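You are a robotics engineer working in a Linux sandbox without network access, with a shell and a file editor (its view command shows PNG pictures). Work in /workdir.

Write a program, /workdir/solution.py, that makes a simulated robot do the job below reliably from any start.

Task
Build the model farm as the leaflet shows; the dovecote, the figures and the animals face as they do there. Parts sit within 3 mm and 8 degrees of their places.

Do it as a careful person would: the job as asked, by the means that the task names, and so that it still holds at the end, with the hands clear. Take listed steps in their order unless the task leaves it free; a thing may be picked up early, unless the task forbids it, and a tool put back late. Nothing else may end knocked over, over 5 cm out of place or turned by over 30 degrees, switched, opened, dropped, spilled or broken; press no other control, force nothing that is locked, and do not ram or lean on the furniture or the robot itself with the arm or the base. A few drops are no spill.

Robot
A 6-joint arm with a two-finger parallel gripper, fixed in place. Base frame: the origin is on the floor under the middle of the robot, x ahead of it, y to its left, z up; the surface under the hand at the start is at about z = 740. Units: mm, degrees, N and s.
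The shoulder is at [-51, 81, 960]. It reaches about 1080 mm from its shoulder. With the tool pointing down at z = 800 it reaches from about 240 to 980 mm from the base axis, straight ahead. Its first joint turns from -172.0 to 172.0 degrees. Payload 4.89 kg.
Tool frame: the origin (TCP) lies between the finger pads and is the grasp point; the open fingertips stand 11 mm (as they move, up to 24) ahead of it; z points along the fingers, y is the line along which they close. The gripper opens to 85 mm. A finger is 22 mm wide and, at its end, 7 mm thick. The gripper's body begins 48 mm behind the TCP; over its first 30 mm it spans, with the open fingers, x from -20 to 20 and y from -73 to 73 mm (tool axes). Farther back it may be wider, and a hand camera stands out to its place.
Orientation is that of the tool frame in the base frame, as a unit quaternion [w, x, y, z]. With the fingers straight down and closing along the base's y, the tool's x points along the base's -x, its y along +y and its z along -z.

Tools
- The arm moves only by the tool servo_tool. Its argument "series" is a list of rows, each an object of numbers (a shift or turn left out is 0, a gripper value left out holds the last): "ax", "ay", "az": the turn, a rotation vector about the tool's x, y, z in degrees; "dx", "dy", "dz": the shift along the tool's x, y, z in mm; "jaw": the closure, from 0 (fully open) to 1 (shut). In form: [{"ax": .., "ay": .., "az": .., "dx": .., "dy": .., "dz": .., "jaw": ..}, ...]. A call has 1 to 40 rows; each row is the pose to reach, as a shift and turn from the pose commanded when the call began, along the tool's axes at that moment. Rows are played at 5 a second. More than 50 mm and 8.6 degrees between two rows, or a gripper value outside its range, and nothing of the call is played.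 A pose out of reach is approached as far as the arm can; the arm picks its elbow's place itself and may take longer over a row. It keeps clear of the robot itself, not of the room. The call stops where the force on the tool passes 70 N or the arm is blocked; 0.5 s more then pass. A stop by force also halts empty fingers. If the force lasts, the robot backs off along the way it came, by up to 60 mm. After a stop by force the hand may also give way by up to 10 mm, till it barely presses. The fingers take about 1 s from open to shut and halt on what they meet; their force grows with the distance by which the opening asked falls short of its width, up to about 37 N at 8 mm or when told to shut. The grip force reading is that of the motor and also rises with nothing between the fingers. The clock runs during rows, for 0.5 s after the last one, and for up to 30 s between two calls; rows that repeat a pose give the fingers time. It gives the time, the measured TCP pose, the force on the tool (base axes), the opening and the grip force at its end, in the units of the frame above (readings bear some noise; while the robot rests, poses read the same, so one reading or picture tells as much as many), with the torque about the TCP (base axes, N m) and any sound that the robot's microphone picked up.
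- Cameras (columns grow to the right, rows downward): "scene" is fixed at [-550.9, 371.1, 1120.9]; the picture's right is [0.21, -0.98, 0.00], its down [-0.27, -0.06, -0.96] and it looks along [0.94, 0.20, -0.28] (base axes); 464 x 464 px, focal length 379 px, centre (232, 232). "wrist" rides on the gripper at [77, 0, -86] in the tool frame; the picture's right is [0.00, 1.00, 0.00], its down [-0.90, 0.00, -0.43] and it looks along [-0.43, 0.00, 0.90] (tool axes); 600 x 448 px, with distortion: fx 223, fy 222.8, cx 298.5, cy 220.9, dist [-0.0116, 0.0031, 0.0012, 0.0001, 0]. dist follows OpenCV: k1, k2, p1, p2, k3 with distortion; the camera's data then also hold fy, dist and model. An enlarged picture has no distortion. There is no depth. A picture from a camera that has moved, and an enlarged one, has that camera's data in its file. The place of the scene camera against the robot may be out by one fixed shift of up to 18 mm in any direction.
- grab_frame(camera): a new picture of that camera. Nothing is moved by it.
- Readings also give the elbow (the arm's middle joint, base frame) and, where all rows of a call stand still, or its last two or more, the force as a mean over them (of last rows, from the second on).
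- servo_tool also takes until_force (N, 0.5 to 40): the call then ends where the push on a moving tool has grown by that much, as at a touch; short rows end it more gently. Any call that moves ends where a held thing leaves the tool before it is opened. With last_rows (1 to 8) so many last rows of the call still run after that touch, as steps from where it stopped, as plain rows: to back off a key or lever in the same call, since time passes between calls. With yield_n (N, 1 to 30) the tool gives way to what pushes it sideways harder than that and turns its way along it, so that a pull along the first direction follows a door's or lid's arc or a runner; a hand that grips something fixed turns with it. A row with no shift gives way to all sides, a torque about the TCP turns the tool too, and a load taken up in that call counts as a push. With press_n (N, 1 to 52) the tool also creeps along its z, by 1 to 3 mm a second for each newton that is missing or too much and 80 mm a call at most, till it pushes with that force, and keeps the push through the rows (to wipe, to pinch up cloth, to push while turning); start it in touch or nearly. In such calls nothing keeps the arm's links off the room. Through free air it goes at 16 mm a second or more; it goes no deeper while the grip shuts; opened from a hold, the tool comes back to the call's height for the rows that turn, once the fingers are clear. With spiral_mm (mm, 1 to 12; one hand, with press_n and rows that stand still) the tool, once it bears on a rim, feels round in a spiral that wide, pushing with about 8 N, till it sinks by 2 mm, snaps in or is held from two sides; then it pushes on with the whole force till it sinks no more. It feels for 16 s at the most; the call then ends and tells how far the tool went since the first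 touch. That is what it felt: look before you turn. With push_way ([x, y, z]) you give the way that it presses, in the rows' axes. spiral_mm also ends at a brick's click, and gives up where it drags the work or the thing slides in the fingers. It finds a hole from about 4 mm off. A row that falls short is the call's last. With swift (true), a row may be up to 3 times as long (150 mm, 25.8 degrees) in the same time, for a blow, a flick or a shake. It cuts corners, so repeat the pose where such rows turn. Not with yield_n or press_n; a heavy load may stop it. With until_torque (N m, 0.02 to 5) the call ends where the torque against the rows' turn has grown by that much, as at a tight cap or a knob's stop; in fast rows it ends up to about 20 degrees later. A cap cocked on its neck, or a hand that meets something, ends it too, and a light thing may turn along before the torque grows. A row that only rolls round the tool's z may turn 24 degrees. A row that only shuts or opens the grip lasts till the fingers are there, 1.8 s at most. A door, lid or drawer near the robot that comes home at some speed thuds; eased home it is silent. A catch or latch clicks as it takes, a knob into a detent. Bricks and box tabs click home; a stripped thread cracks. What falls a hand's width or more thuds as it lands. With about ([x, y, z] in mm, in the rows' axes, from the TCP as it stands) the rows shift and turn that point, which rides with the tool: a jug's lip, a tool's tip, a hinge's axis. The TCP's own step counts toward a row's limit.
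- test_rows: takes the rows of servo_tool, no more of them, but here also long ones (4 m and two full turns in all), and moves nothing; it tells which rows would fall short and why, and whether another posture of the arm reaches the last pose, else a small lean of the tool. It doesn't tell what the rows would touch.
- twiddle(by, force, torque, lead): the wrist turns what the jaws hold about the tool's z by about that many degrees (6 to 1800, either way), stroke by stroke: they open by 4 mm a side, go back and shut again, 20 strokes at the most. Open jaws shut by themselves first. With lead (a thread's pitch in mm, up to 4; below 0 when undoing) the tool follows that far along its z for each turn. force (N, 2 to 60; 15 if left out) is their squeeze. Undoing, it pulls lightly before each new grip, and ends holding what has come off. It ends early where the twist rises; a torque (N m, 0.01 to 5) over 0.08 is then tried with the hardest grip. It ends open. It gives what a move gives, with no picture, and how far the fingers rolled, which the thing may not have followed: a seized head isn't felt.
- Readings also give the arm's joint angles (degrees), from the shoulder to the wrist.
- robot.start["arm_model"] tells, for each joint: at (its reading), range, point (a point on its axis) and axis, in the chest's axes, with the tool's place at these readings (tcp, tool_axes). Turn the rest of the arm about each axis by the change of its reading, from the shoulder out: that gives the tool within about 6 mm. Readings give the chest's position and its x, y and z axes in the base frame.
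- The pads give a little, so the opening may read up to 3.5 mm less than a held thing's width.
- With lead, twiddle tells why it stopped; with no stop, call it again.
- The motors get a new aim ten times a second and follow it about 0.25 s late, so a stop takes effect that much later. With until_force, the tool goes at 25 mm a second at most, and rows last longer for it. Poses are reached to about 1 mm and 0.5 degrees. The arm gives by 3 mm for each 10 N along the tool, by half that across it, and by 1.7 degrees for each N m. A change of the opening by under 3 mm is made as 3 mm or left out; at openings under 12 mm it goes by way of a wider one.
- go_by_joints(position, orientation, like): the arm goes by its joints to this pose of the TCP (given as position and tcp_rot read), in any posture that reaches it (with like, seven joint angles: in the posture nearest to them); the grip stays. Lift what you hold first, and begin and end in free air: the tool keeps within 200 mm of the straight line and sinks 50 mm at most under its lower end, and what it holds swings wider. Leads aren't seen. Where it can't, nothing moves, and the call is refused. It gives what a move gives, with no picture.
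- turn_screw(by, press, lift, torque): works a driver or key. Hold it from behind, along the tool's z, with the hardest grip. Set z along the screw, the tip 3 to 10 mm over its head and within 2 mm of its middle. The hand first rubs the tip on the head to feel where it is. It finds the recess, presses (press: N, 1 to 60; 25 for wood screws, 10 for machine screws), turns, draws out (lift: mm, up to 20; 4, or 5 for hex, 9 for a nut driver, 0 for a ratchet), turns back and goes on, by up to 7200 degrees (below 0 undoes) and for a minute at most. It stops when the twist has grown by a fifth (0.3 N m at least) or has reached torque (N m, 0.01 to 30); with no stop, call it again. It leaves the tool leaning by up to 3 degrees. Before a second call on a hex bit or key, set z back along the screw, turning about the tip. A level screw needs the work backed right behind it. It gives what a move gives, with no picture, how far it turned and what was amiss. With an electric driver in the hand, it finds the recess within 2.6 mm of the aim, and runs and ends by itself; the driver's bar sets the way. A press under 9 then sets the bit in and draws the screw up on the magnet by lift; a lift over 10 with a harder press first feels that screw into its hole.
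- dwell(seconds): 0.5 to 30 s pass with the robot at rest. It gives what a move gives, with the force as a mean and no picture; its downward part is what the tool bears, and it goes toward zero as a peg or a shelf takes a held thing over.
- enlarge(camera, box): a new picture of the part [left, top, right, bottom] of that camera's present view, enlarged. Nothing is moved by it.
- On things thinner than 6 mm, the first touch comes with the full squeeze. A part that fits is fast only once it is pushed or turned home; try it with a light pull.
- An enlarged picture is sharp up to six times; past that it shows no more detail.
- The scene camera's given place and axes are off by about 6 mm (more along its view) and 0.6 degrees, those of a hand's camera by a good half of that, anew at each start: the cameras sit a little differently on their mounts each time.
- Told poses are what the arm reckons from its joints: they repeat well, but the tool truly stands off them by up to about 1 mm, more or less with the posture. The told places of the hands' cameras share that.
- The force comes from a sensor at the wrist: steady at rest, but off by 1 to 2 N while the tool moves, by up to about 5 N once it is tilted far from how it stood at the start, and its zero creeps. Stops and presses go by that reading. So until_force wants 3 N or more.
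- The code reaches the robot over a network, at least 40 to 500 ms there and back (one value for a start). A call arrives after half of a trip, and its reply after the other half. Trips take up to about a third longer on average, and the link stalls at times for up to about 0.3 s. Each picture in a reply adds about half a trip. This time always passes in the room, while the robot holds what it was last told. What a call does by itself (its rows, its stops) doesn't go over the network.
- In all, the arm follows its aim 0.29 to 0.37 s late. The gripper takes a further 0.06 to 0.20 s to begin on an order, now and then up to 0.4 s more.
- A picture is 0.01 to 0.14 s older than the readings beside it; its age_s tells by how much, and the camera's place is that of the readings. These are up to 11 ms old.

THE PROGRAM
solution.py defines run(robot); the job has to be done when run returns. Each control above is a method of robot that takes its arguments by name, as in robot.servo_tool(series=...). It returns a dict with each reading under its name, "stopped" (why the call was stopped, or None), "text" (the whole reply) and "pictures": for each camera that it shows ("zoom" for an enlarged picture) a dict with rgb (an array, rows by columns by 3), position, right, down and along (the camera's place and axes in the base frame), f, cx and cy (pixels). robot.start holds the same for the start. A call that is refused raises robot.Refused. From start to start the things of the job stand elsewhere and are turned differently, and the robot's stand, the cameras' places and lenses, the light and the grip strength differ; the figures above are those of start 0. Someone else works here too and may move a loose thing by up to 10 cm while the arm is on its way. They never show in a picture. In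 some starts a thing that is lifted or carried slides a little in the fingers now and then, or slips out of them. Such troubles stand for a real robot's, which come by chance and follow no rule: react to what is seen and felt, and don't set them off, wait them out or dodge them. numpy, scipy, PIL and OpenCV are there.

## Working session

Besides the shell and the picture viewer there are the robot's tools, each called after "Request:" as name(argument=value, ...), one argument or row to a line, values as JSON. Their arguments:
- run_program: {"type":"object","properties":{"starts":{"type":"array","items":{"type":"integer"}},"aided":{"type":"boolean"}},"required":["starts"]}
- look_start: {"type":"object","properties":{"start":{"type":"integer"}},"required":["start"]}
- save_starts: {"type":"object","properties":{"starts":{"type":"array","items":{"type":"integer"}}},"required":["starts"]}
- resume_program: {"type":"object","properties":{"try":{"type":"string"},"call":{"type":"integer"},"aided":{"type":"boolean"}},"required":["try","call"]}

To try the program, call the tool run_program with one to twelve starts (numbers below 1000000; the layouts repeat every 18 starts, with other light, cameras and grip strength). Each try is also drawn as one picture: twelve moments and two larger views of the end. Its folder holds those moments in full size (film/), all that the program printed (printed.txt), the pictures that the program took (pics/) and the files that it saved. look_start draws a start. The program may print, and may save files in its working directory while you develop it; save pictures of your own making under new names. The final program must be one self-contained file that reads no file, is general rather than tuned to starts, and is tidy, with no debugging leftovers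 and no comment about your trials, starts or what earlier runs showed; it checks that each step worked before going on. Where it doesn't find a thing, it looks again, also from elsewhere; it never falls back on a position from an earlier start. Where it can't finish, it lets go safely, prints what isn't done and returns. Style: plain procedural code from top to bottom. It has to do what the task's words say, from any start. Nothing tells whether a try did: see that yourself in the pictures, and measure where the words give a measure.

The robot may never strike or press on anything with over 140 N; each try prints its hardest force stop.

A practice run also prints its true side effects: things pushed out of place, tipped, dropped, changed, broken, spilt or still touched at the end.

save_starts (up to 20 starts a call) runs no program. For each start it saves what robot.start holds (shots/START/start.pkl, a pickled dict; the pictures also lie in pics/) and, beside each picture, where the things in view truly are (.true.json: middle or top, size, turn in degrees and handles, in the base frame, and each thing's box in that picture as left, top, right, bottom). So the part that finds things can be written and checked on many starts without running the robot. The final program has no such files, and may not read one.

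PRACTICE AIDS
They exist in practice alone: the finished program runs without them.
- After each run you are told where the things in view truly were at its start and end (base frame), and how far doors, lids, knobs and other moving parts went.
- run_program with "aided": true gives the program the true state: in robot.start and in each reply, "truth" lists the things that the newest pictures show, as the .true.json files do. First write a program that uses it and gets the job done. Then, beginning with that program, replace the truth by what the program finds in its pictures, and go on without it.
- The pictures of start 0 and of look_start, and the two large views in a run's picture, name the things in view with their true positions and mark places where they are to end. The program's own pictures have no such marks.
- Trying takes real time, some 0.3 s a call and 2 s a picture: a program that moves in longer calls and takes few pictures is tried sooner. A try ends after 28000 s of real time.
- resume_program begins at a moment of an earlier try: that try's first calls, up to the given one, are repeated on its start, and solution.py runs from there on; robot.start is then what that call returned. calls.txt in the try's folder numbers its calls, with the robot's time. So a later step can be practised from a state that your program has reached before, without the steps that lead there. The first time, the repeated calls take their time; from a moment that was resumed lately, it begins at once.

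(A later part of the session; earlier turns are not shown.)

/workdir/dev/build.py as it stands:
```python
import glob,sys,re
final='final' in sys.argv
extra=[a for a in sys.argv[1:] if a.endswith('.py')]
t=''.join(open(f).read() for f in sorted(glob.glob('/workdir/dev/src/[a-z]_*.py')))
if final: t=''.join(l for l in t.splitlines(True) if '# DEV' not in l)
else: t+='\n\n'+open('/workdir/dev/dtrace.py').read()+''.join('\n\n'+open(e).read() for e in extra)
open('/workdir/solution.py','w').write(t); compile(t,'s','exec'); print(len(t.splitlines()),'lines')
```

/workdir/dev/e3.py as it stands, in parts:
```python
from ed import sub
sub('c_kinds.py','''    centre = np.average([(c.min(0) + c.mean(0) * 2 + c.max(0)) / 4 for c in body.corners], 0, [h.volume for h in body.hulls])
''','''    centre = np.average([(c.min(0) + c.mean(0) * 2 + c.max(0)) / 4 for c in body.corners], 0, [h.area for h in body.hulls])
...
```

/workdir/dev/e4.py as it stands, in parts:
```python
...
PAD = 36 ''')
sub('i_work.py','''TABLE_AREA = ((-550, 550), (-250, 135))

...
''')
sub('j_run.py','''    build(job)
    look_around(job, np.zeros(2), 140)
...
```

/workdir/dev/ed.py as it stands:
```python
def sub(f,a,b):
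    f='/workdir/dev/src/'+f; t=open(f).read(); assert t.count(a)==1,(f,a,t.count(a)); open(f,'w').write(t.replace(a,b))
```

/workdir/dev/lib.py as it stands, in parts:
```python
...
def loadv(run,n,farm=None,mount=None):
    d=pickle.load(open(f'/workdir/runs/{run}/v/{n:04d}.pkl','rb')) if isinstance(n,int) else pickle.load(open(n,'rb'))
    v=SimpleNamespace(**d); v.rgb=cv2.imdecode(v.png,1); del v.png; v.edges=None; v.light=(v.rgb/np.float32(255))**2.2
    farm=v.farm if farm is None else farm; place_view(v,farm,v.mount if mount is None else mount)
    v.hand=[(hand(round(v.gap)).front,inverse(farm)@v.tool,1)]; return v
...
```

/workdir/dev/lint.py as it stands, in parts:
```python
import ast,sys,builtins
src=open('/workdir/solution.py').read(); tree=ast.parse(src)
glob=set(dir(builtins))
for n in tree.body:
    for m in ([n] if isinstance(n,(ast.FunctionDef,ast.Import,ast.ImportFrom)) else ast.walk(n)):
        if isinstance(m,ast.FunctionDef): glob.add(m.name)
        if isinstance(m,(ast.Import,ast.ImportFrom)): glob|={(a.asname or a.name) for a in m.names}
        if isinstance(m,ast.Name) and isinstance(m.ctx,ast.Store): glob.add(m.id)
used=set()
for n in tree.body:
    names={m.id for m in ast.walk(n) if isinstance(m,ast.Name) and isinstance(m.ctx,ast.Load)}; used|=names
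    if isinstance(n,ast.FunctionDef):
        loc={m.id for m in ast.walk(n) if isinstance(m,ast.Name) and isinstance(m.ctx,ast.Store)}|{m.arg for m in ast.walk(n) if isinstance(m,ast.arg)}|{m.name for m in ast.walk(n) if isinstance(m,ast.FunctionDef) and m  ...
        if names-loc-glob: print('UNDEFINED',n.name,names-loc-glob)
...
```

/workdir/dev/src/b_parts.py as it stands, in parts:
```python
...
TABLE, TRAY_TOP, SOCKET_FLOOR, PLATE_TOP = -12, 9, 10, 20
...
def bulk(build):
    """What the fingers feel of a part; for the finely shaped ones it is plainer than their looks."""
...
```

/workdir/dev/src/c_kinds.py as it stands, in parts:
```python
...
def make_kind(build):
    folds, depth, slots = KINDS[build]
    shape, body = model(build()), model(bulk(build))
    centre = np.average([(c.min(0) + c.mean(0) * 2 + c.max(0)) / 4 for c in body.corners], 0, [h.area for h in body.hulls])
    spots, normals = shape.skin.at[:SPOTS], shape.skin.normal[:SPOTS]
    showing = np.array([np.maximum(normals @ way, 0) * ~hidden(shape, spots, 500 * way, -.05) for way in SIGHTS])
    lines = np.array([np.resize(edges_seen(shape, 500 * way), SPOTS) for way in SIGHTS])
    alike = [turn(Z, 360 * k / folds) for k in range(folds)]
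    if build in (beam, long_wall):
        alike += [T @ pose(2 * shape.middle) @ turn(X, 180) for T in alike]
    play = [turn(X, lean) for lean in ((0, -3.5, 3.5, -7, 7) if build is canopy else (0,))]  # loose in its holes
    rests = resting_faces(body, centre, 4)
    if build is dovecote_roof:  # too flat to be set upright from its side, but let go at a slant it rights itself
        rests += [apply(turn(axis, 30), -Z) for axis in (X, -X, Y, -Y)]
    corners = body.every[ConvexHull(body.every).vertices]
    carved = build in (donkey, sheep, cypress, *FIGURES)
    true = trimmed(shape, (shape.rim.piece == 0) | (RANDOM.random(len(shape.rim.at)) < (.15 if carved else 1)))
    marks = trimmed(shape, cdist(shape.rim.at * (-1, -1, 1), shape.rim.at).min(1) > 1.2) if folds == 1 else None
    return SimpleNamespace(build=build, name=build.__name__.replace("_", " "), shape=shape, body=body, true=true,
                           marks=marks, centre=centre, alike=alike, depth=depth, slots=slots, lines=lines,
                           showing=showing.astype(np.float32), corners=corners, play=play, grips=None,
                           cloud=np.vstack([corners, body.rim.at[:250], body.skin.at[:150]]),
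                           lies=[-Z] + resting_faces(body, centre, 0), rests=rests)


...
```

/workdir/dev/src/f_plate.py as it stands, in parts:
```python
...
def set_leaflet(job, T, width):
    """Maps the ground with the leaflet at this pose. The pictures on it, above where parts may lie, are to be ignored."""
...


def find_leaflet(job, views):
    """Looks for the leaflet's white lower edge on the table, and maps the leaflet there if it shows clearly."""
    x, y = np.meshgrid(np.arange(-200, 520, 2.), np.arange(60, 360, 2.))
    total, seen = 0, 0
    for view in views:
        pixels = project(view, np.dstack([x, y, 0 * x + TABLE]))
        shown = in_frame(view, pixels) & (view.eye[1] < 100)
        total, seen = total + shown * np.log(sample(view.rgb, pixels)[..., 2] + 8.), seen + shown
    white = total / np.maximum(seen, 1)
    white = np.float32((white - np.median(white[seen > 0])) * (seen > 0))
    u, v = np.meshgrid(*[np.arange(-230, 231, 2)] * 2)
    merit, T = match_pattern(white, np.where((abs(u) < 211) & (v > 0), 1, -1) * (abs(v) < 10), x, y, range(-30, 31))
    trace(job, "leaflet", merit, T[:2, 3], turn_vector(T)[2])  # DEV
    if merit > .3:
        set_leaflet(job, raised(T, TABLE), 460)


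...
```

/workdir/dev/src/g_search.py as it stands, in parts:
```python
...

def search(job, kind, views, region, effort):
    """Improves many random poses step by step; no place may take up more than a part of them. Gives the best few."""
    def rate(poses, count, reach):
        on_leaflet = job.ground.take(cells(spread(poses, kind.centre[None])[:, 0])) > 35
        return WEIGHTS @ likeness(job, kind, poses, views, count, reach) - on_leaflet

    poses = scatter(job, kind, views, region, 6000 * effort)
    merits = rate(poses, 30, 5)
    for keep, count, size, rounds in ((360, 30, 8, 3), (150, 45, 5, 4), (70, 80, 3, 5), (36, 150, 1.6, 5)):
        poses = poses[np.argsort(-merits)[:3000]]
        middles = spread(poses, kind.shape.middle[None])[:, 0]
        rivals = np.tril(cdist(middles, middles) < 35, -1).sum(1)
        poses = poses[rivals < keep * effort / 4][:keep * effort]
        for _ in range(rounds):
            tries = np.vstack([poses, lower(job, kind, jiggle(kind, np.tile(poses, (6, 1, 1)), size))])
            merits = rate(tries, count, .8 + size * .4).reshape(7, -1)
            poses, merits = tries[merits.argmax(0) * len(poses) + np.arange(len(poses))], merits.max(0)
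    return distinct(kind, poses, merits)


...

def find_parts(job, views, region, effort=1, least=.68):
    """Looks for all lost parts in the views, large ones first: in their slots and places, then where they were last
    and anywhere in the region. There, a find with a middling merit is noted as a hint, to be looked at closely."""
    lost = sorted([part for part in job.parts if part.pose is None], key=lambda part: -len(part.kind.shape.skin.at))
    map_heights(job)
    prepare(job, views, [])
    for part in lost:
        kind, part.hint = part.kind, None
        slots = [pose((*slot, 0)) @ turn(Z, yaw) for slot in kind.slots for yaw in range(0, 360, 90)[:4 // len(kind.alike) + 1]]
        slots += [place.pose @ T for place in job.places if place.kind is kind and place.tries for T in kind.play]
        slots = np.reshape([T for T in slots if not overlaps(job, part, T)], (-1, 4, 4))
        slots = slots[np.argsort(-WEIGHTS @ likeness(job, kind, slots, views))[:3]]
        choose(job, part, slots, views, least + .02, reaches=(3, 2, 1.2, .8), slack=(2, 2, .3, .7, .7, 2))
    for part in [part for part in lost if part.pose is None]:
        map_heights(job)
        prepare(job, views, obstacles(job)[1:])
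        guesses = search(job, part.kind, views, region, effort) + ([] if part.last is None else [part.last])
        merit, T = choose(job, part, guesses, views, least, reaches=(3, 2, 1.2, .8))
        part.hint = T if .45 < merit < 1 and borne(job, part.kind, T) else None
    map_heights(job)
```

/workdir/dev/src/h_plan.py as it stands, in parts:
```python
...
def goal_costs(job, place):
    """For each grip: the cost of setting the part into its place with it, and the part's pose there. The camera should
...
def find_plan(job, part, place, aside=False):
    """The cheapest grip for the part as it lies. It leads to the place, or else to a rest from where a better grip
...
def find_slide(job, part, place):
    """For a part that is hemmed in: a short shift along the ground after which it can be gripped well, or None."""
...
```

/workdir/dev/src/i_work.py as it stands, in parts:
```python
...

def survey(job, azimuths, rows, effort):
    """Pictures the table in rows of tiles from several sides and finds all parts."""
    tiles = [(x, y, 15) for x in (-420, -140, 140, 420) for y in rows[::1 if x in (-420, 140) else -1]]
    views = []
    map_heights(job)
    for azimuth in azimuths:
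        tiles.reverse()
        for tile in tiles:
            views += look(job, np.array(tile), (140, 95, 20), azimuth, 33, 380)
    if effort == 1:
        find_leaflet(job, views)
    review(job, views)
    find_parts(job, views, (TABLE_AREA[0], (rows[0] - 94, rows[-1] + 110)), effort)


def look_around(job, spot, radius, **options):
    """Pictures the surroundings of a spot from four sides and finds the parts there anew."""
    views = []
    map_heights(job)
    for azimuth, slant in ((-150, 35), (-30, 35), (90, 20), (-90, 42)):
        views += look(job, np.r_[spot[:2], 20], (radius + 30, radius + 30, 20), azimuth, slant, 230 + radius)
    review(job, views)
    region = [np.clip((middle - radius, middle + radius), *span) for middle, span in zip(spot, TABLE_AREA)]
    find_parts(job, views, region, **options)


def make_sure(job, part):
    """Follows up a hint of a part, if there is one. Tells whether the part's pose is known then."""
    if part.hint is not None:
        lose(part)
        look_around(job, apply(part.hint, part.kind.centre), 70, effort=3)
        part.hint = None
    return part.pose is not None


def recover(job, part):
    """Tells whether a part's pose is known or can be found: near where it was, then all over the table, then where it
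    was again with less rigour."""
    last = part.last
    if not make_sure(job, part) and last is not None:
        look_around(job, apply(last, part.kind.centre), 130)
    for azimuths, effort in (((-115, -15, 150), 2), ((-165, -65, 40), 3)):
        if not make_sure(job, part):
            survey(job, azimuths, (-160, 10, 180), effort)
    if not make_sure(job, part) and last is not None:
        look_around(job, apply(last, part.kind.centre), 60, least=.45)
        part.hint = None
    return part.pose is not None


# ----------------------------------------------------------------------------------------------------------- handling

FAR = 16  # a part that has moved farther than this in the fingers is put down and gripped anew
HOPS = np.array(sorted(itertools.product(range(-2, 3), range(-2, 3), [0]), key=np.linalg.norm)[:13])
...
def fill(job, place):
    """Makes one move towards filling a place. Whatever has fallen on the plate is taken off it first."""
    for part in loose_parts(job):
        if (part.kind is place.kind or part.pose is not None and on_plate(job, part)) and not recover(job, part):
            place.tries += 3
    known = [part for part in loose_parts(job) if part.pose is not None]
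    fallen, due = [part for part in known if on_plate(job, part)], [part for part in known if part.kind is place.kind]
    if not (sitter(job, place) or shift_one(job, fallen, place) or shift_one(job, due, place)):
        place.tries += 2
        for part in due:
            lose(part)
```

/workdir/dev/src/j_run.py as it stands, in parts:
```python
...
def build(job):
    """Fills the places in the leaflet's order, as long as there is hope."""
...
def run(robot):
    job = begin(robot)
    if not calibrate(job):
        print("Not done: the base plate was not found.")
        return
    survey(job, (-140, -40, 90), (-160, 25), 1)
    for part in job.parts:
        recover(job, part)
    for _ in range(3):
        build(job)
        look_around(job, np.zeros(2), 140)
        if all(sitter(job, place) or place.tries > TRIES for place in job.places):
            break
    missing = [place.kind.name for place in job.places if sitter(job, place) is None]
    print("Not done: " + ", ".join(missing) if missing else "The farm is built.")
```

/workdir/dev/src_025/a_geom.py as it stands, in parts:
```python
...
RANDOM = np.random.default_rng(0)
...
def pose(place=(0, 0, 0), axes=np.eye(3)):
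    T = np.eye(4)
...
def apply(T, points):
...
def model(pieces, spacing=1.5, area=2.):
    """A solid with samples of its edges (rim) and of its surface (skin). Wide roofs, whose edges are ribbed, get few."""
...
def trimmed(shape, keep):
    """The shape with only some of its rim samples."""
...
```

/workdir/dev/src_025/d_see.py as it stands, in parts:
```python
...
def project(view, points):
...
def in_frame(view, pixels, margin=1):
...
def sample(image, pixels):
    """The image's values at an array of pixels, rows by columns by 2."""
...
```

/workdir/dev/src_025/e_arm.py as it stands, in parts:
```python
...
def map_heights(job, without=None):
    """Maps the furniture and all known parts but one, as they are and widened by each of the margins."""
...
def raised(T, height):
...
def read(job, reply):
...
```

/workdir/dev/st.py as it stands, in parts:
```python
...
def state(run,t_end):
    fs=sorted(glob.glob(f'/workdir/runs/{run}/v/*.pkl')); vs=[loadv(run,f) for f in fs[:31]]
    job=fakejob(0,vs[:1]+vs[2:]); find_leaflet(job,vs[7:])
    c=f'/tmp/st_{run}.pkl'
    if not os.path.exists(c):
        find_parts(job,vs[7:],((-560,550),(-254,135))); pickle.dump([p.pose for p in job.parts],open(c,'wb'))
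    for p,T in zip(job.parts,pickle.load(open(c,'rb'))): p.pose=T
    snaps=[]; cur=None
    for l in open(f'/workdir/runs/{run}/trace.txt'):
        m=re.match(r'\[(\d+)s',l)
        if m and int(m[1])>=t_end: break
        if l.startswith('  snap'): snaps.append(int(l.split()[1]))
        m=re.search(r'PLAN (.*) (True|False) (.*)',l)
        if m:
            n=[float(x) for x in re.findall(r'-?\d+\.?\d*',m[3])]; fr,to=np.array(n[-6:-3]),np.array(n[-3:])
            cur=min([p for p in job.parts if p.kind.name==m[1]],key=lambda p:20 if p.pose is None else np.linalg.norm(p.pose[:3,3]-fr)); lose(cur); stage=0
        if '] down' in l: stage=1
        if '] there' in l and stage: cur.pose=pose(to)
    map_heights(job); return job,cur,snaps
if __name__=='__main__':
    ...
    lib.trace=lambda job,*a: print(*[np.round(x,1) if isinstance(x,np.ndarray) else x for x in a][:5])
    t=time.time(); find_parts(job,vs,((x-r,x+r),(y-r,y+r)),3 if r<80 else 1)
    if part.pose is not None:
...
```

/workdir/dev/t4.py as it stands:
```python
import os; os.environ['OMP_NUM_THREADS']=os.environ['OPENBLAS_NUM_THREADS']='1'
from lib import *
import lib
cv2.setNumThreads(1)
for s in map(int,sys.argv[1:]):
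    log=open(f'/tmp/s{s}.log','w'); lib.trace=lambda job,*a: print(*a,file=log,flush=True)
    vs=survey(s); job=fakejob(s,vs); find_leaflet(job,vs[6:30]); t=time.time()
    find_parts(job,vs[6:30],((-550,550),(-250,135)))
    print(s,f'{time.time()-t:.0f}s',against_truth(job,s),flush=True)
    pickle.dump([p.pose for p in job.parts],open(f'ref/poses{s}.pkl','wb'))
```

```bash
cd /workdir/dev && cat > t31.py <<'E'
from st import *
job,part,snaps=state('026_start3607',778)
vs=[loadv('026_start3607',k) for k in snaps[-4:]]
find_parts(job,vs,((300,460),(50,200)))
part=[p for p in job.parts if p.kind.name=='cypress' and p.pose is not None and p.pose[1,3]>130][0]; place=[p for p in job.places if p.kind is part.kind][0]
map_heights(job,part); start=part.pose
c,g=goal_costs(job,place); print(np.isfinite(c).sum(), c.min())
for dx in (0,-25,-90):
    part.pose=pose((dx,0,0))@start; pl=find_plan(job,part,place); print(dx,pl and round(pl.cost))
part.pose=start; print(find_slide(job,part,place))
E
python t31.py; sed -n '/^def beam/,/^def /p' src/b_parts.py; sed -n '/^def trimmed/,/^def /p' src/a_geom.py
```

```text
146 2.2869897959183616
0 44
-25 39
-90 36
[-25.   0.   0.]
def beam():
    return [box(WALNUT, (140, 18, 12))] + [opening(BLACK, 7, (x, 0, z)) for x in (-59, 59) for z in (0, 12)]


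def barn_roof():
def trimmed(shape, keep):
    """The shape with only some of its rim samples."""
    rim = SimpleNamespace(**{name: rows[keep] for name, rows in vars(shape.rim).items()})
    return SimpleNamespace(**{**vars(shape), "rim": rim})
```

```bash
cd /workdir/dev && python - <<'E'
from ed import sub
sub('f_plate.py','''def find_leaflet(job, views):
    """Looks for the leaflet's white lower edge on the table, and maps the leaflet there if it shows clearly."""
    x, y = np.meshgrid(np.arange(-200, 520, 2.), np.arange(60, 360, 2.))
    total, seen = 0, 0
    for view in views:
        pixels = project(view, np.dstack([x, y, 0 * x + TABLE]))
        shown = in_frame(view, pixels) & (view.eye[1] < 100)
        total, seen = total + shown * np.log(sample(view.rgb, pixels)[..., 2] + 8.), seen + shown
''','''def find_leaflet(job, views):
    """Looks for the leaflet's white lower edge on the table. Gives the pose of its middle, or None."""
    x, y = np.meshgrid(np.arange(-200, 520, 2.), np.arange(60, 360, 2.))
    total, seen = 0, 0
    for view in views:
        pixels = project(view, np.dstack([x, y, 0 * x + TABLE]))
        shown = in_frame(view, pixels) & (view.eye[1] < 100)
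        total, seen = total + shown * np.log(sample(view.rgb, pixels)[..., 2] + 8.), seen + shown
''')
sub('f_plate.py','''    if merit > .3:
        set_leaflet(job, raised(T, TABLE), 460)
''','''    return raised(T, TABLE) if merit > .3 else None


def close_in(job):
    """Leaves the leaflet only the room that it does take, since a part may have fallen in front of it."""
    if job.stand is not None:
        set_leaflet(job, job.stand, 460)
''')
sub('i_work.py','''    """Pictures the table in rows of tiles from several sides and finds all parts."""''','''    """Pictures the table in rows of tiles from several sides and finds all parts. Gives the views."""''')
sub('i_work.py','''    if effort == 1:
        find_leaflet(job, views)
''','')
sub('i_work.py','''rows[-1] + 110)), effort)
''','''rows[-1] + 110)), effort)
    return views
''')
sub('j_run.py',"    survey(job, (-140, -40, 90), (-160, 25), 1)","    job.stand = find_leaflet(job, survey(job, (-140, -40, 90), (-160, 25), 1))")
s=open('src/i_work.py').read()
i=s.index('def recover('); j=s.index('# ----------------------------------------------------------------------------------------------------------- handling')
s=s[:i]+'''def recover(job, part):
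    """Tells whether a part's pose is known or can be found. It is sought where it was and all over the table, then
    again with the gap by the leaflet, and at last where it was with less rigour."""
    spot = None if part.last is None else apply(part.last, part.kind.centre)
    for azimuths, rows, effort in (((-115, -15, 150), (-160, 25), 2), ((-165, -65, 40), (-160, 10, 180), 3)):
        if not make_sure(job, part) and len(rows) > 2:
            close_in(job)
        if part.pose is None and spot is not None:
            look_around(job, spot, 65 * effort, effort=effort - 1)
        if not make_sure(job, part):
            survey(job, azimuths, rows, effort)
    if not make_sure(job, part) and spot is not None:
        look_around(job, spot, 60, least=.45)
        part.hint = None
    return part.pose is not None


'''+s[j:]
open('src/i_work.py','w').write(s)
sub('i_work.py','''        place.tries += 2
        for part in due:''','''        place.tries += 2
        close_in(job)
        for part in due:''')
sub('c_kinds.py','''    shape, body = model(build()), model(bulk(build))
''','''    shape, body = model(build()), model(bulk(build))
    if build is beam:  # its long edges look like those of any dark seam, so its ends count for more
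        shape = trimmed(shape, (np.abs(shape.rim.at[:, 0]) > 50) | (RANDOM.random(len(shape.rim.at)) < .35))
''')
E
sed -i 's/find_leaflet(job,vs\[6:30\]); t=/job.stand=find_leaflet(job,vs[6:30]); "HARD" in os.environ and close_in(job); t=/' t4.py; sed -i 's/; find_leaflet(job,vs\[7:\])/; job.stand=find_leaflet(job,vs[7:])/; s/    map_heights(job); return job,cur/    close_in(job); map_heights(job); return job,cur/' st.py
python build.py; (HARD=1 python t4.py 0 1 3 4 6 7 8 9 10) > /tmp/a.txt & (HARD=1 python t4.py 2 14 5 11 12 13 15 16 17 | cut -c1-200); wait; cat /tmp/a.txt; cp ref_bak/* ref/; for s in 0 1 2 3 4 5 6 7 8 9 10 11 12 13 14 15 16 17; do grep "choose beam ." /tmp/s$s.log | cut -c12-90; done
```

```text
2121 lines
2 14s []
14 17s ['donkey MISSING', 'donkey None']
5 18s ['beam d0.9 dt3 dy0']
11 20s []
12 17s []
13 20s []
15 17s []
16 17s []
17 16s []
0 17s ['beam MISSING', 'beam None']
1 17s ['beam d0.7 dt4 dy0']
3 16s []
4 18s []
6 18s []
7 17s []
8 17s ['canopy MISSING', 'canopy None']
9 20s []
10 17s []
 0.63 [145. 127.  -2.] t61 y179; 0.62 [ -80. -215.   -1.] t20 y-13; 0.58 [141. 
 1.11 [ -42. -208.   -0.] t4 y-3; 1.01 [ 54. 150.  -2.] t96 y-179; 0.94 [ -43. 
 1.01 [ -40. -214.   -1.] t22 y15; 1.01 [ -40. -214.   -1.] t22 y15; 0.38 [367.
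 0.93 [ -74. -236.   -3.] t88 y-2; 0.73 [162. 181.  10.] t81 y-12; 0.71 [204. 1
 1.14 [ -80. -201.   12.] t178 y-22; 1.14 [ -80. -201.   12.] t178 y158; 0.78 [
 1.09 [ -33. -155.   11.] t177 y23; 0.67 [ -34. -156.   16.] t155 y23; 0.67 [ -
 0.88 [  41. -185.   -1.] t3 y157; 0.80 [  42. -184.    0.] t7 y158; 0.62 [  37
 0.98 [-117. -172.   12.] t180 y172; 0.90 [-117. -169.    2.] t4 y-10; 0.80 [-1
 1.05 [ -35. -165.   -0.] t3 y13; 0.60 [ -35. -167.    9.] t84 y11; 0.73F [139.
 1.06 [ -16. -226.  -13.] t2 y-2; 0.93 [ -16. -232.    3.] t142 y-2; 0.83 [  -5
 1.17 [  50. -204.   12.] t179 y173; 1.07 [  50. -203.    0.] t8 y173; 0.91 [  
 1.08 [-186. -171.   -0.] t1 y-93; 0.85 [-134.  132.   -7.] t48 y-0; 0.83 [-144
 1.05 [ -51. -199.   12.] t177 y-27; 0.81 [ -58. -196.   12.] t177 y-27; 0.77 [
 1.00 [  28. -185.   12.] t177 y173; 0.81F [121. 144.   3.] t96 y-2; 0.79F [137
 1.06 [ -31. -163.   -0.] t2 y16; 0.83 [ -32. -160.    3.] t12 y15; 0.80 [ -30.
 1.11 [-210. -127.   -0.] t1 y-91; 1.10 [-210. -127.   -0.] t1 y-91; 0.85 [-211
 0.93 [-121. -239.    0.] t179 y2; 0.87 [-122. -238.    3.] t176 y2; 0.72 [-117
 1.19 [-136. -179.   12.] t179 y93; 0.97 [-136. -186.   12.] t180 y-87; 0.88 [1
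```

```bash
cd /workdir/dev && python - <<'E'
from ed import sub
sub('j_run.py',"(-160, 25), 1))","(-160, 25), 2))")
sub('i_work.py','''    for azimuths, rows, effort in (((-115, -15, 150), (-160, 25), 2), ((-165, -65, 40), (-160, 10, 180), 3)):
        if not make_sure(job, part) and len(rows) > 2:
            close_in(job)
        if part.pose is None and spot is not None:
            look_around(job, spot, 65 * effort, effort=effort - 1)
        if not make_sure(job, part):
            survey(job, azimuths, rows, effort)
''','''    for radius, azimuths, rows in ((130, (-115, -15, 150), (-160, 25)), (190, (-165, -65, 40), (-160, 10, 180))):
        if not make_sure(job, part) and len(rows) > 2:
            close_in(job)
        if part.pose is None and spot is not None:
            look_around(job, spot, radius)
        if not make_sure(job, part):
            survey(job, azimuths, rows)
''')
sub('i_work.py',"def survey(job, azimuths, rows, effort):","def survey(job, azimuths, rows):")
sub('i_work.py',"rows[-1] + 110)), effort)","rows[-1] + 110)))")
sub('j_run.py',"(-160, 25), 2))","(-160, 25)))")
sub('i_work.py',"70, effort=3)","70)")
sub('i_work.py',"def look_around(job, spot, radius, **options):","def look_around(job, spot, radius, least=.68):")
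sub('i_work.py',"find_parts(job, views, region, **options)","find_parts(job, views, region, least)")
sub('i_work.py',"spot, 60, least=.45)","spot, 60, .45)")
sub('g_search.py',"def find_parts(job, views, region, effort=1, least=.68):","def find_parts(job, views, region, least=.68):")
sub('g_search.py',"search(job, part.kind, views, region, effort)","search(job, part.kind, views, region)")
sub('g_search.py',"def search(job, kind, views, region, effort):","def search(job, kind, views, region):")
sub('g_search.py',"6000 * effort","15000")
sub('g_search.py',"((360, 30, 8, 3), (150, 45, 5, 4), (70, 80, 3, 5), (36, 150, 1.6, 5))","((900, 30, 8, 3), (380, 45, 5, 4), (170, 80, 3, 5), (80, 150, 1.6, 5))")
sub('g_search.py',"poses[rivals < keep * effort / 4][:keep * effort]","poses[rivals < keep / 4][:keep]")
E
sed -i 's/,3 if r<80 else 1)/)/' st.py; python build.py; python lint.py | tail -2;  (python t4.py 0 1 3 4 6 7 8 9 10) > /tmp/a.txt & (python t4.py 2 14 5 11 12 13 15 16 17 | cut -c1-200); wait; cat /tmp/a.txt; cp ref_bak/* ref/; cat /tmp/s*.log | grep choose | awk -F';' 'NF>4{print $1}' | awk '{for(i=2;i<=NF;i++) if($i ~ /^-?[01]\./){ if($i+0<1) print $2,$3,$i; break}}' | sed 's/ [01]\.[0-9]*F\? / /' | sort | tr '\n' '|'
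```

```text
2121 lines
shadows look {'distance'}
unused {'run'}
2 23s []
14 25s []
5 30s []
11 33s []
12 27s []
13 25s ['beam d0.7 dt3 dy0']
15 22s []
16 22s []
17 22s []
0 27s []
1 25s ['beam d5.5 dt73 dy0']
3 26s []
4 30s []
6 28s []
7 23s []
8 23s []
9 26s []
10 21s []
barn roof 0.86|barn roof 0.87|barn roof 0.90|barn roof 0.91|barn roof 0.92|barn roof 0.92|barn roof 0.92|barn roof 0.92|barn roof 0.94|barn roof 0.94|barn roof 0.95|barn roof 0.98|beam 0.84|beam 0.91|beam 0.91|beam 0.93|beam 0.97|beam 0.99|canopy 0.76|canopy 0.84|canopy 0.89|canopy 0.97|donkey 0.76|donkey 0.94|donkey 0.99|finial 0.89|finial 0.96|finial 0.97|finial 0.99|sheep 0.97|short wall 0.96|short wall 0.99|
```

```bash
cd /workdir/dev; ls; grep -n "INJECT" dtrace.py; wc -l src/*.py; python build.py; wc -l ../solution.py; python lint.py | head
```

```text
__pycache__
base.py
build.py
cal3.npy
chk.py
col.out
col.pkl
col.py
colfit.py
dtrace.py
e1.py
e2.py
e3.py
e4.py
ed.py
geo.py
hc.py
lib.py
lint.py
m1.png
m2.png
m3.png
m4.png
meas.py
mkref.py
mont.py
odd.sh
p_a.out
p_b.out
pl.py
plate.py
pt.sh
recal.pkl
recal.py
ref
ref_bak
show.py
sm.py
src
src_023
src_025
st.py
t1.py
t10.py
t11.py
t11b.py
t12.py
t13.py
t14.py
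t15.py
t16.py
t17.py
t18.py
t19.py
t2.py
t20.py
t21.py
t22.py
t23.py
t24.py
t25.py
t26.py
t27.py
t28.py
t29.py
t3.py
t30.py
t31.py
t4.py
t5.py
t6.py
t7.py
t8.py
t9.py
tr.py
tune.out
tune.py
x_cal.py
x_cyp.py
x_fine.py
x_probe.py
x_survey.py
22:INJECT = 0.3
29:    job.fresh = job.rng.random() < INJECT and tries < 4
   200 src/a_geom.py
   189 src/b_parts.py
    82 src/c_kinds.py
   139 src/d_see.py
   238 src/e_arm.py
   173 src/f_plate.py
   311 src/g_search.py
   220 src/h_plan.py
   479 src/i_work.py
    49 src/j_run.py
  2080 total
2121 lines
2121 ../solution.py
shadows arch {'outline'}
shadows prism {'outline'}
shadows bulk {'build'}
shadows hand {'outline'}
shadows make_kind {'build'}
shadows make_parts {'build'}
shadows viewpoint {'distance'}
shadows look {'distance'}
unused {'run'}
```

Request:
run_program(
  starts=[3602,3607,3611,3614,3619,3621],
  aided=true,
)

```text
start 3602: the program ran to its end; ended at 1332 s after 665 calls; force stops 0; side effects: none; picture: runs/027_start3602/film.png
truly, at the start (base frame, mm): long barn wall middle [424.0, 615.0, 789.0], turned -45.0 degrees; short barn wall middle [327.0, 546.0, 789.0], turned 63.0 degrees; short barn wall middle [290.0, 643.0, 789.0], turned -45.0 degrees; barn post middle [339.0, 601.0, 788.0], turned -45.0 degrees; barn post middle [375.0, 566.0, 788.0], turned -45.0 degrees; clay donkey middle [415.0, 525.0, 780.0], turned -45.0 degrees; barn beam middle [381.0, 239.0, 756.0], turned -30.0 degrees; barn roof middle [262.0, 495.0, 779.0], turned -45.0 degrees; dovecote foot middle [764.0, 255.0, 782.0], turned -45.0 degrees; dovecote loft middle [598.0, 117.0, 777.0], turned -45.0 degrees; dovecote roof middle [654.0, 53.0, 775.0], turned -45.0 degrees; brass finial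 middle [511.0, 212.0, 773.0], turned 131.0 degrees; model cypress middle [884.0, 156.0, 807.0], turned -45.0 degrees; model cypress middle [834.0, 106.0, 807.0], turned -45.0 degrees; model well middle [820.0, 198.0, 768.0], turned -45.0 degrees; well canopy middle [748.0, 32.0, 764.0], turned 32.0 degrees
truly, at the end (base frame, mm): long barn wall middle [559.0, 467.0, 799.0], turned -45.0 degrees; short barn wall middle [578.0, 403.0, 799.0], turned -45.0 degrees; short barn wall middle [495.0, 487.0, 799.0], turned -45.0 degrees; barn post middle [548.0, 373.0, 798.0], turned -135.0 degrees; barn post middle [465.0, 456.0, 798.0], turned -133.0 degrees; clay donkey middle [528.0, 434.0, 790.0], turned -45.0 degrees; barn beam middle [507.0, 415.0, 831.0], turned -45.0 degrees; barn roof middle [427.0, 265.0, 779.0], turned 134.0 degrees; dovecote foot middle [764.0, 255.0, 782.0], turned -45.0 degrees; dovecote loft middle [598.0, 117.0, 777.0], turned -45.0 degrees; dovecote roof middle [654.0, 53.0, 775.0], turned -45.0 degrees; brass finial middle [511.0, 212.0, 773.0], turned 131.0 degrees; model cypress middle [884.0, 156.0, 807.0], turned -45.0 degrees; model cypress middle [834.0, 106.0, 807.0], turned -45.0 degrees; model well middle [820.0, 198.0, 768.0], turned -45.0 degrees; well canopy middle [747.0, 31.0, 764.0], turned 33.0 degrees
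Not done: post, barn roof, well, dovecote foot, canopy, dovecote loft, dovecote roof, finial, cypress, cypress, sheep, shepherd, flower seller, hen keeper

start 3607: the program ran to its end; ended at 1471 s after 681 calls; force stops 0; side effects: none; picture: runs/027_start3607/film.png
truly, at the start (base frame, mm): long barn wall middle [354.0, 686.0, 789.0], turned -45.0 degrees; short barn wall middle [214.0, 818.0, 746.0], turned 58.0 degrees; short barn wall middle [219.0, 714.0, 789.0], turned -45.0 degrees; barn post middle [269.0, 672.0, 788.0], turned -45.0 degrees; barn post middle [304.0, 636.0, 788.0], turned -45.0 degrees; clay donkey middle [345.0, 596.0, 780.0], turned -45.0 degrees; barn beam middle [287.0, 396.0, 758.0], turned -53.0 degrees; barn roof middle [205.0, 549.0, 779.0], turned 28.0 degrees; dovecote foot middle [693.0, 325.0, 782.0], turned -45.0 degrees; dovecote loft middle [527.0, 187.0, 777.0], turned -45.0 degrees; dovecote roof middle [548.0, 94.0, 775.0], turned -100.0 degrees; brass finial middle [486.0, 226.0, 773.0], turned -76.0 degrees; model cypress middle [813.0, 226.0, 807.0], turned -45.0 degrees; model cypress middle [764.0, 177.0, 807.0], turned -45.0 degrees; model well middle [750.0, 269.0, 768.0], turned -45.0 degrees; well canopy middle [621.0, 43.0, 759.0], turned -91.0 degrees
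truly, at the end (base frame, mm): long barn wall middle [488.0, 537.0, 799.0], turned -45.0 degrees; short barn wall middle [508.0, 473.0, 799.0], turned -45.0 degrees; short barn wall middle [424.0, 557.0, 799.0], turned -45.0 degrees; barn post middle [394.0, 527.0, 798.0], turned -135.0 degrees; barn post middle [478.0, 444.0, 798.0], turned -135.0 degrees; clay donkey middle [458.0, 504.0, 790.0], turned -45.0 degrees; barn beam middle [436.0, 486.0, 831.0], turned -45.0 degrees; barn roof middle [463.0, 512.0, 857.0], turned -45.0 degrees; dovecote foot middle [580.0, 410.0, 792.0], turned -45.0 degrees; dovecote loft middle [580.0, 410.0, 839.0], turned -45.0 degrees; dovecote roof middle [580.0, 409.0, 879.0], turned 45.0 degrees; brass finial middle [580.0, 409.0, 912.0], turned 89.0 degrees; model cypress middle [555.0, 460.0, 817.0], turned -46.0 degrees; model cypress middle [623.0, 380.0, 817.0], turned 135.0 degrees; model well middle [493.0, 366.0, 778.0], turned 135.0 degrees; well canopy middle [493.0, 366.0, 808.0], turned 135.0 degrees
The farm is built.

start 3611: the program ran to its end; ended at 889 s after 426 calls; force stops 0; side effects: none; picture: runs/027_start3611/film.png
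truly, at the start (base frame, mm): long barn wall middle [389.0, 721.0, 789.0], turned -45.0 degrees; short barn wall middle [278.0, 644.0, 789.0], turned -46.0 degrees; short barn wall middle [103.0, 717.0, 746.0], turned -49.0 degrees; barn post middle [304.0, 707.0, 788.0], turned -45.0 degrees; barn post middle [339.0, 672.0, 788.0], turned -45.0 degrees; clay donkey middle [333.0, 425.0, 780.0], turned 12.0 degrees; barn beam middle [274.0, 481.0, 758.0], turned 42.0 degrees; barn roof middle [197.0, 568.0, 779.0], turned 117.0 degrees; dovecote foot middle [728.0, 361.0, 782.0], turned -45.0 degrees; dovecote loft middle [562.0, 223.0, 777.0], turned -45.0 degrees; dovecote roof middle [619.0, 159.0, 775.0], turned -45.0 degrees; brass finial middle [397.0, 368.0, 773.0], turned 52.0 degrees; model cypress middle [848.0, 262.0, 807.0], turned -45.0 degrees; model cypress middle [799.0, 212.0, 807.0], turned -45.0 degrees; model well middle [785.0, 304.0, 768.0], turned -45.0 degrees; well canopy middle [706.0, -2.0, 763.0], turned 38.0 degrees
truly, at the end (base frame, mm): long barn wall middle [426.0, 761.0, 758.0], turned -45.0 degrees; short barn wall middle [543.0, 509.0, 799.0], turned -45.0 degrees; short barn wall middle [459.0, 593.0, 799.0], turned -46.0 degrees; barn post middle [304.0, 707.0, 788.0], turned -45.0 degrees; barn post middle [339.0, 672.0, 788.0], turned -45.0 degrees; clay donkey middle [333.0, 425.0, 780.0], turned 12.0 degrees; barn beam middle [274.0, 481.0, 758.0], turned 42.0 degrees; barn roof middle [197.0, 568.0, 779.0], turned 117.0 degrees; dovecote foot middle [728.0, 361.0, 782.0], turned -45.0 degrees; dovecote loft middle [562.0, 223.0, 777.0], turned -45.0 degrees; dovecote roof middle [619.0, 159.0, 775.0], turned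 -45.0 degrees; brass finial middle [397.0, 368.0, 773.0], turned 52.0 degrees; model cypress middle [848.0, 262.0, 807.0], turned -45.0 degrees; model cypress middle [799.0, 212.0, 807.0], turned -45.0 degrees; model well middle [785.0, 304.0, 768.0], turned -45.0 degrees; well canopy middle [706.0, -2.0, 763.0], turned 38.0 degrees
Not done: long wall, post, post, donkey, beam, barn roof, well, dovecote foot, canopy, dovecote loft, dovecote roof, finial, cypress, cypress, sheep, shepherd, flower seller, hen keeper

start 3614: the program ran to its end; ended at 1945 s after 1013 calls; force stops 0; side effects: mf arch on the floor; picture: runs/027_start3614/film.png
truly, at the start (base frame, mm): long barn wall middle [424.0, 686.0, 789.0], turned -45.0 degrees; short barn wall middle [193.0, 663.0, 789.0], turned 162.0 degrees; short barn wall middle [290.0, 714.0, 789.0], turned -45.0 degrees; barn post middle [339.0, 672.0, 788.0], turned -45.0 degrees; barn post middle [375.0, 636.0, 788.0], turned -45.0 degrees; clay donkey middle [152.0, 507.0, 749.0], turned 134.0 degrees; barn beam middle [425.0, 342.0, 758.0], turned -29.0 degrees; barn roof middle [262.0, 566.0, 779.0], turned -45.0 degrees; dovecote foot middle [764.0, 325.0, 782.0], turned -45.0 degrees; dovecote loft middle [598.0, 187.0, 777.0], turned -45.0 degrees; dovecote roof middle [654.0, 124.0, 775.0], turned -45.0 degrees; brass finial middle [523.0, 289.0, 773.0], turned 170.0 degrees; model cypress middle [884.0, 226.0, 807.0], turned -45.0 degrees; model cypress middle [834.0, 177.0, 807.0], turned -45.0 degrees; model well middle [820.0, 269.0, 768.0], turned -45.0 degrees; well canopy middle [720.0, -44.0, 763.0], turned 68.0 degrees
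truly, at the end (base frame, mm): long barn wall middle [558.0, 537.0, 799.0], turned -45.0 degrees; short barn wall middle [579.0, 473.0, 799.0], turned -45.0 degrees; short barn wall middle [495.0, 557.0, 799.0], turned -45.0 degrees; barn post middle [465.0, 527.0, 798.0], turned 45.0 degrees; barn post middle [548.0, 444.0, 798.0], turned -45.0 degrees; clay donkey middle [529.0, 504.0, 790.0], turned -45.0 degrees; barn beam middle [506.0, 485.0, 831.0], turned 135.0 degrees; barn roof middle [533.0, 512.0, 857.0], turned -45.0 degrees; dovecote foot middle [650.0, 410.0, 792.0], turned -45.0 degrees; dovecote loft middle [598.0, 187.0, 777.0], turned -45.0 degrees; dovecote roof middle [654.0, 124.0, 775.0], turned -45.0 degrees; brass finial middle [523.0, 289.0, 773.0], turned 170.0 degrees; model cypress middle [884.0, 226.0, 807.0], turned -45.0 degrees; model cypress middle [834.0, 177.0, 807.0], turned -45.0 degrees; model well middle [563.0, 366.0, 778.0], turned 135.0 degrees; clay shepherd middle [697.0, 272.0, 786.0], turned -45.0 degrees
Not done: canopy, dovecote loft, dovecote roof, finial, cypress, cypress, sheep, shepherd, flower seller, hen keeper

start 3619: the program ran to its end; ended at 1220 s after 521 calls; force stops 0; side effects: none; picture: runs/027_start3619/film.png
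truly, at the start (base frame, mm): long barn wall middle [459.0, 721.0, 789.0], turned -45.0 degrees; short barn wall middle [378.0, 803.0, 789.0], turned -45.0 degrees; short barn wall middle [274.0, 738.0, 789.0], turned -27.0 degrees; barn post middle [375.0, 707.0, 788.0], turned -45.0 degrees; barn post middle [410.0, 672.0, 788.0], turned -45.0 degrees; clay donkey middle [451.0, 631.0, 780.0], turned -45.0 degrees; barn beam middle [420.0, 352.0, 758.0], turned -48.0 degrees; barn roof middle [330.0, 572.0, 779.0], turned 68.0 degrees; dovecote foot middle [799.0, 361.0, 782.0], turned -45.0 degrees; dovecote loft middle [677.0, 230.0, 777.0], turned 132.0 degrees; dovecote roof middle [656.0, 126.0, 775.0], turned -2.0 degrees; brass finial middle [503.0, 340.0, 773.0], turned -53.0 degrees; model cypress middle [919.0, 262.0, 807.0], turned -45.0 degrees; model cypress middle [870.0, 212.0, 807.0], turned -45.0 degrees; model well middle [856.0, 304.0, 768.0], turned -45.0 degrees; well canopy middle [726.0, 34.0, 763.0], turned -25.0 degrees
truly, at the end (base frame, mm): short barn wall middle [613.0, 509.0, 799.0], turned 135.0 degrees; short barn wall middle [529.0, 593.0, 799.0], turned -45.0 degrees; barn post middle [584.0, 479.0, 798.0], turned -45.0 degrees; barn post middle [500.0, 563.0, 798.0], turned -135.0 degrees; clay donkey middle [563.0, 539.0, 790.0], turned -45.0 degrees; barn beam middle [542.0, 522.0, 831.0], turned -45.0 degrees; barn roof middle [569.0, 548.0, 857.0], turned -45.0 degrees; dovecote foot middle [686.0, 445.0, 792.0], turned -45.0 degrees; dovecote loft middle [686.0, 446.0, 839.0], turned -45.0 degrees; dovecote roof middle [686.0, 446.0, 879.0], turned -45.0 degrees; brass finial middle [686.0, 446.0, 912.0], turned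 -12.0 degrees; model cypress middle [730.0, 416.0, 817.0], turned 45.0 degrees; model cypress middle [660.0, 495.0, 817.0], turned 47.0 degrees; model well middle [599.0, 401.0, 778.0], turned -45.0 degrees; well canopy middle [599.0, 401.0, 808.0], turned -45.0 degrees; clay shepherd middle [466.0, 519.0, 796.0], turned -45.0 degrees
The farm is built.

start 3621: the program ran to its end; ended at 2105 s after 999 calls; force stops 0; side effects: none; picture: runs/027_start3621/film.png
truly, at the start (base frame, mm): long barn wall middle [318.0, 721.0, 789.0], turned -45.0 degrees; short barn wall middle [237.0, 803.0, 789.0], turned -45.0 degrees; short barn wall middle [141.0, 742.0, 789.0], turned 25.0 degrees; barn post middle [233.0, 707.0, 788.0], turned -45.0 degrees; barn post middle [269.0, 672.0, 788.0], turned -45.0 degrees; clay donkey middle [245.0, 534.0, 780.0], turned 55.0 degrees; barn beam middle [241.0, 360.0, 749.0], turned 133.0 degrees; barn roof middle [82.0, 635.0, 779.0], turned -17.0 degrees; dovecote foot middle [658.0, 361.0, 782.0], turned -45.0 degrees; dovecote loft middle [491.0, 223.0, 777.0], turned -45.0 degrees; dovecote roof middle [548.0, 159.0, 775.0], turned -45.0 degrees; brass finial middle [286.0, 445.0, 773.0], turned 47.0 degrees; model cypress middle [778.0, 262.0, 807.0], turned -45.0 degrees; model cypress middle [728.0, 212.0, 807.0], turned -45.0 degrees; model well middle [714.0, 304.0, 768.0], turned -45.0 degrees; well canopy middle [639.0, 66.0, 768.0], turned -141.0 degrees
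truly, at the end (base frame, mm): long barn wall middle [453.0, 572.0, 799.0], turned -45.0 degrees; short barn wall middle [389.0, 593.0, 799.0], turned 135.0 degrees; short barn wall middle [473.0, 509.0, 799.0], turned 135.0 degrees; barn post middle [359.0, 563.0, 798.0], turned -45.0 degrees; barn post middle [443.0, 480.0, 798.0], turned -45.0 degrees; clay donkey middle [422.0, 540.0, 790.0], turned -45.0 degrees; barn beam middle [401.0, 521.0, 831.0], turned -45.0 degrees; barn roof middle [428.0, 547.0, 857.0], turned -45.0 degrees; dovecote foot middle [544.0, 446.0, 792.0], turned -44.0 degrees; dovecote loft middle [544.0, 446.0, 839.0], turned -44.0 degrees; dovecote roof middle [544.0, 446.0, 879.0], turned -135.0 degrees; brass finial middle [545.0, 446.0, 912.0], turned -146.0 degrees; model cypress middle [518.0, 495.0, 817.0], turned -45.0 degrees; model cypress middle [588.0, 415.0, 817.0], turned -44.0 degrees; model well middle [457.0, 401.0, 778.0], turned -45.0 degrees; well canopy middle [456.0, 399.0, 808.0], turned 135.0 degrees
The farm is built.
```

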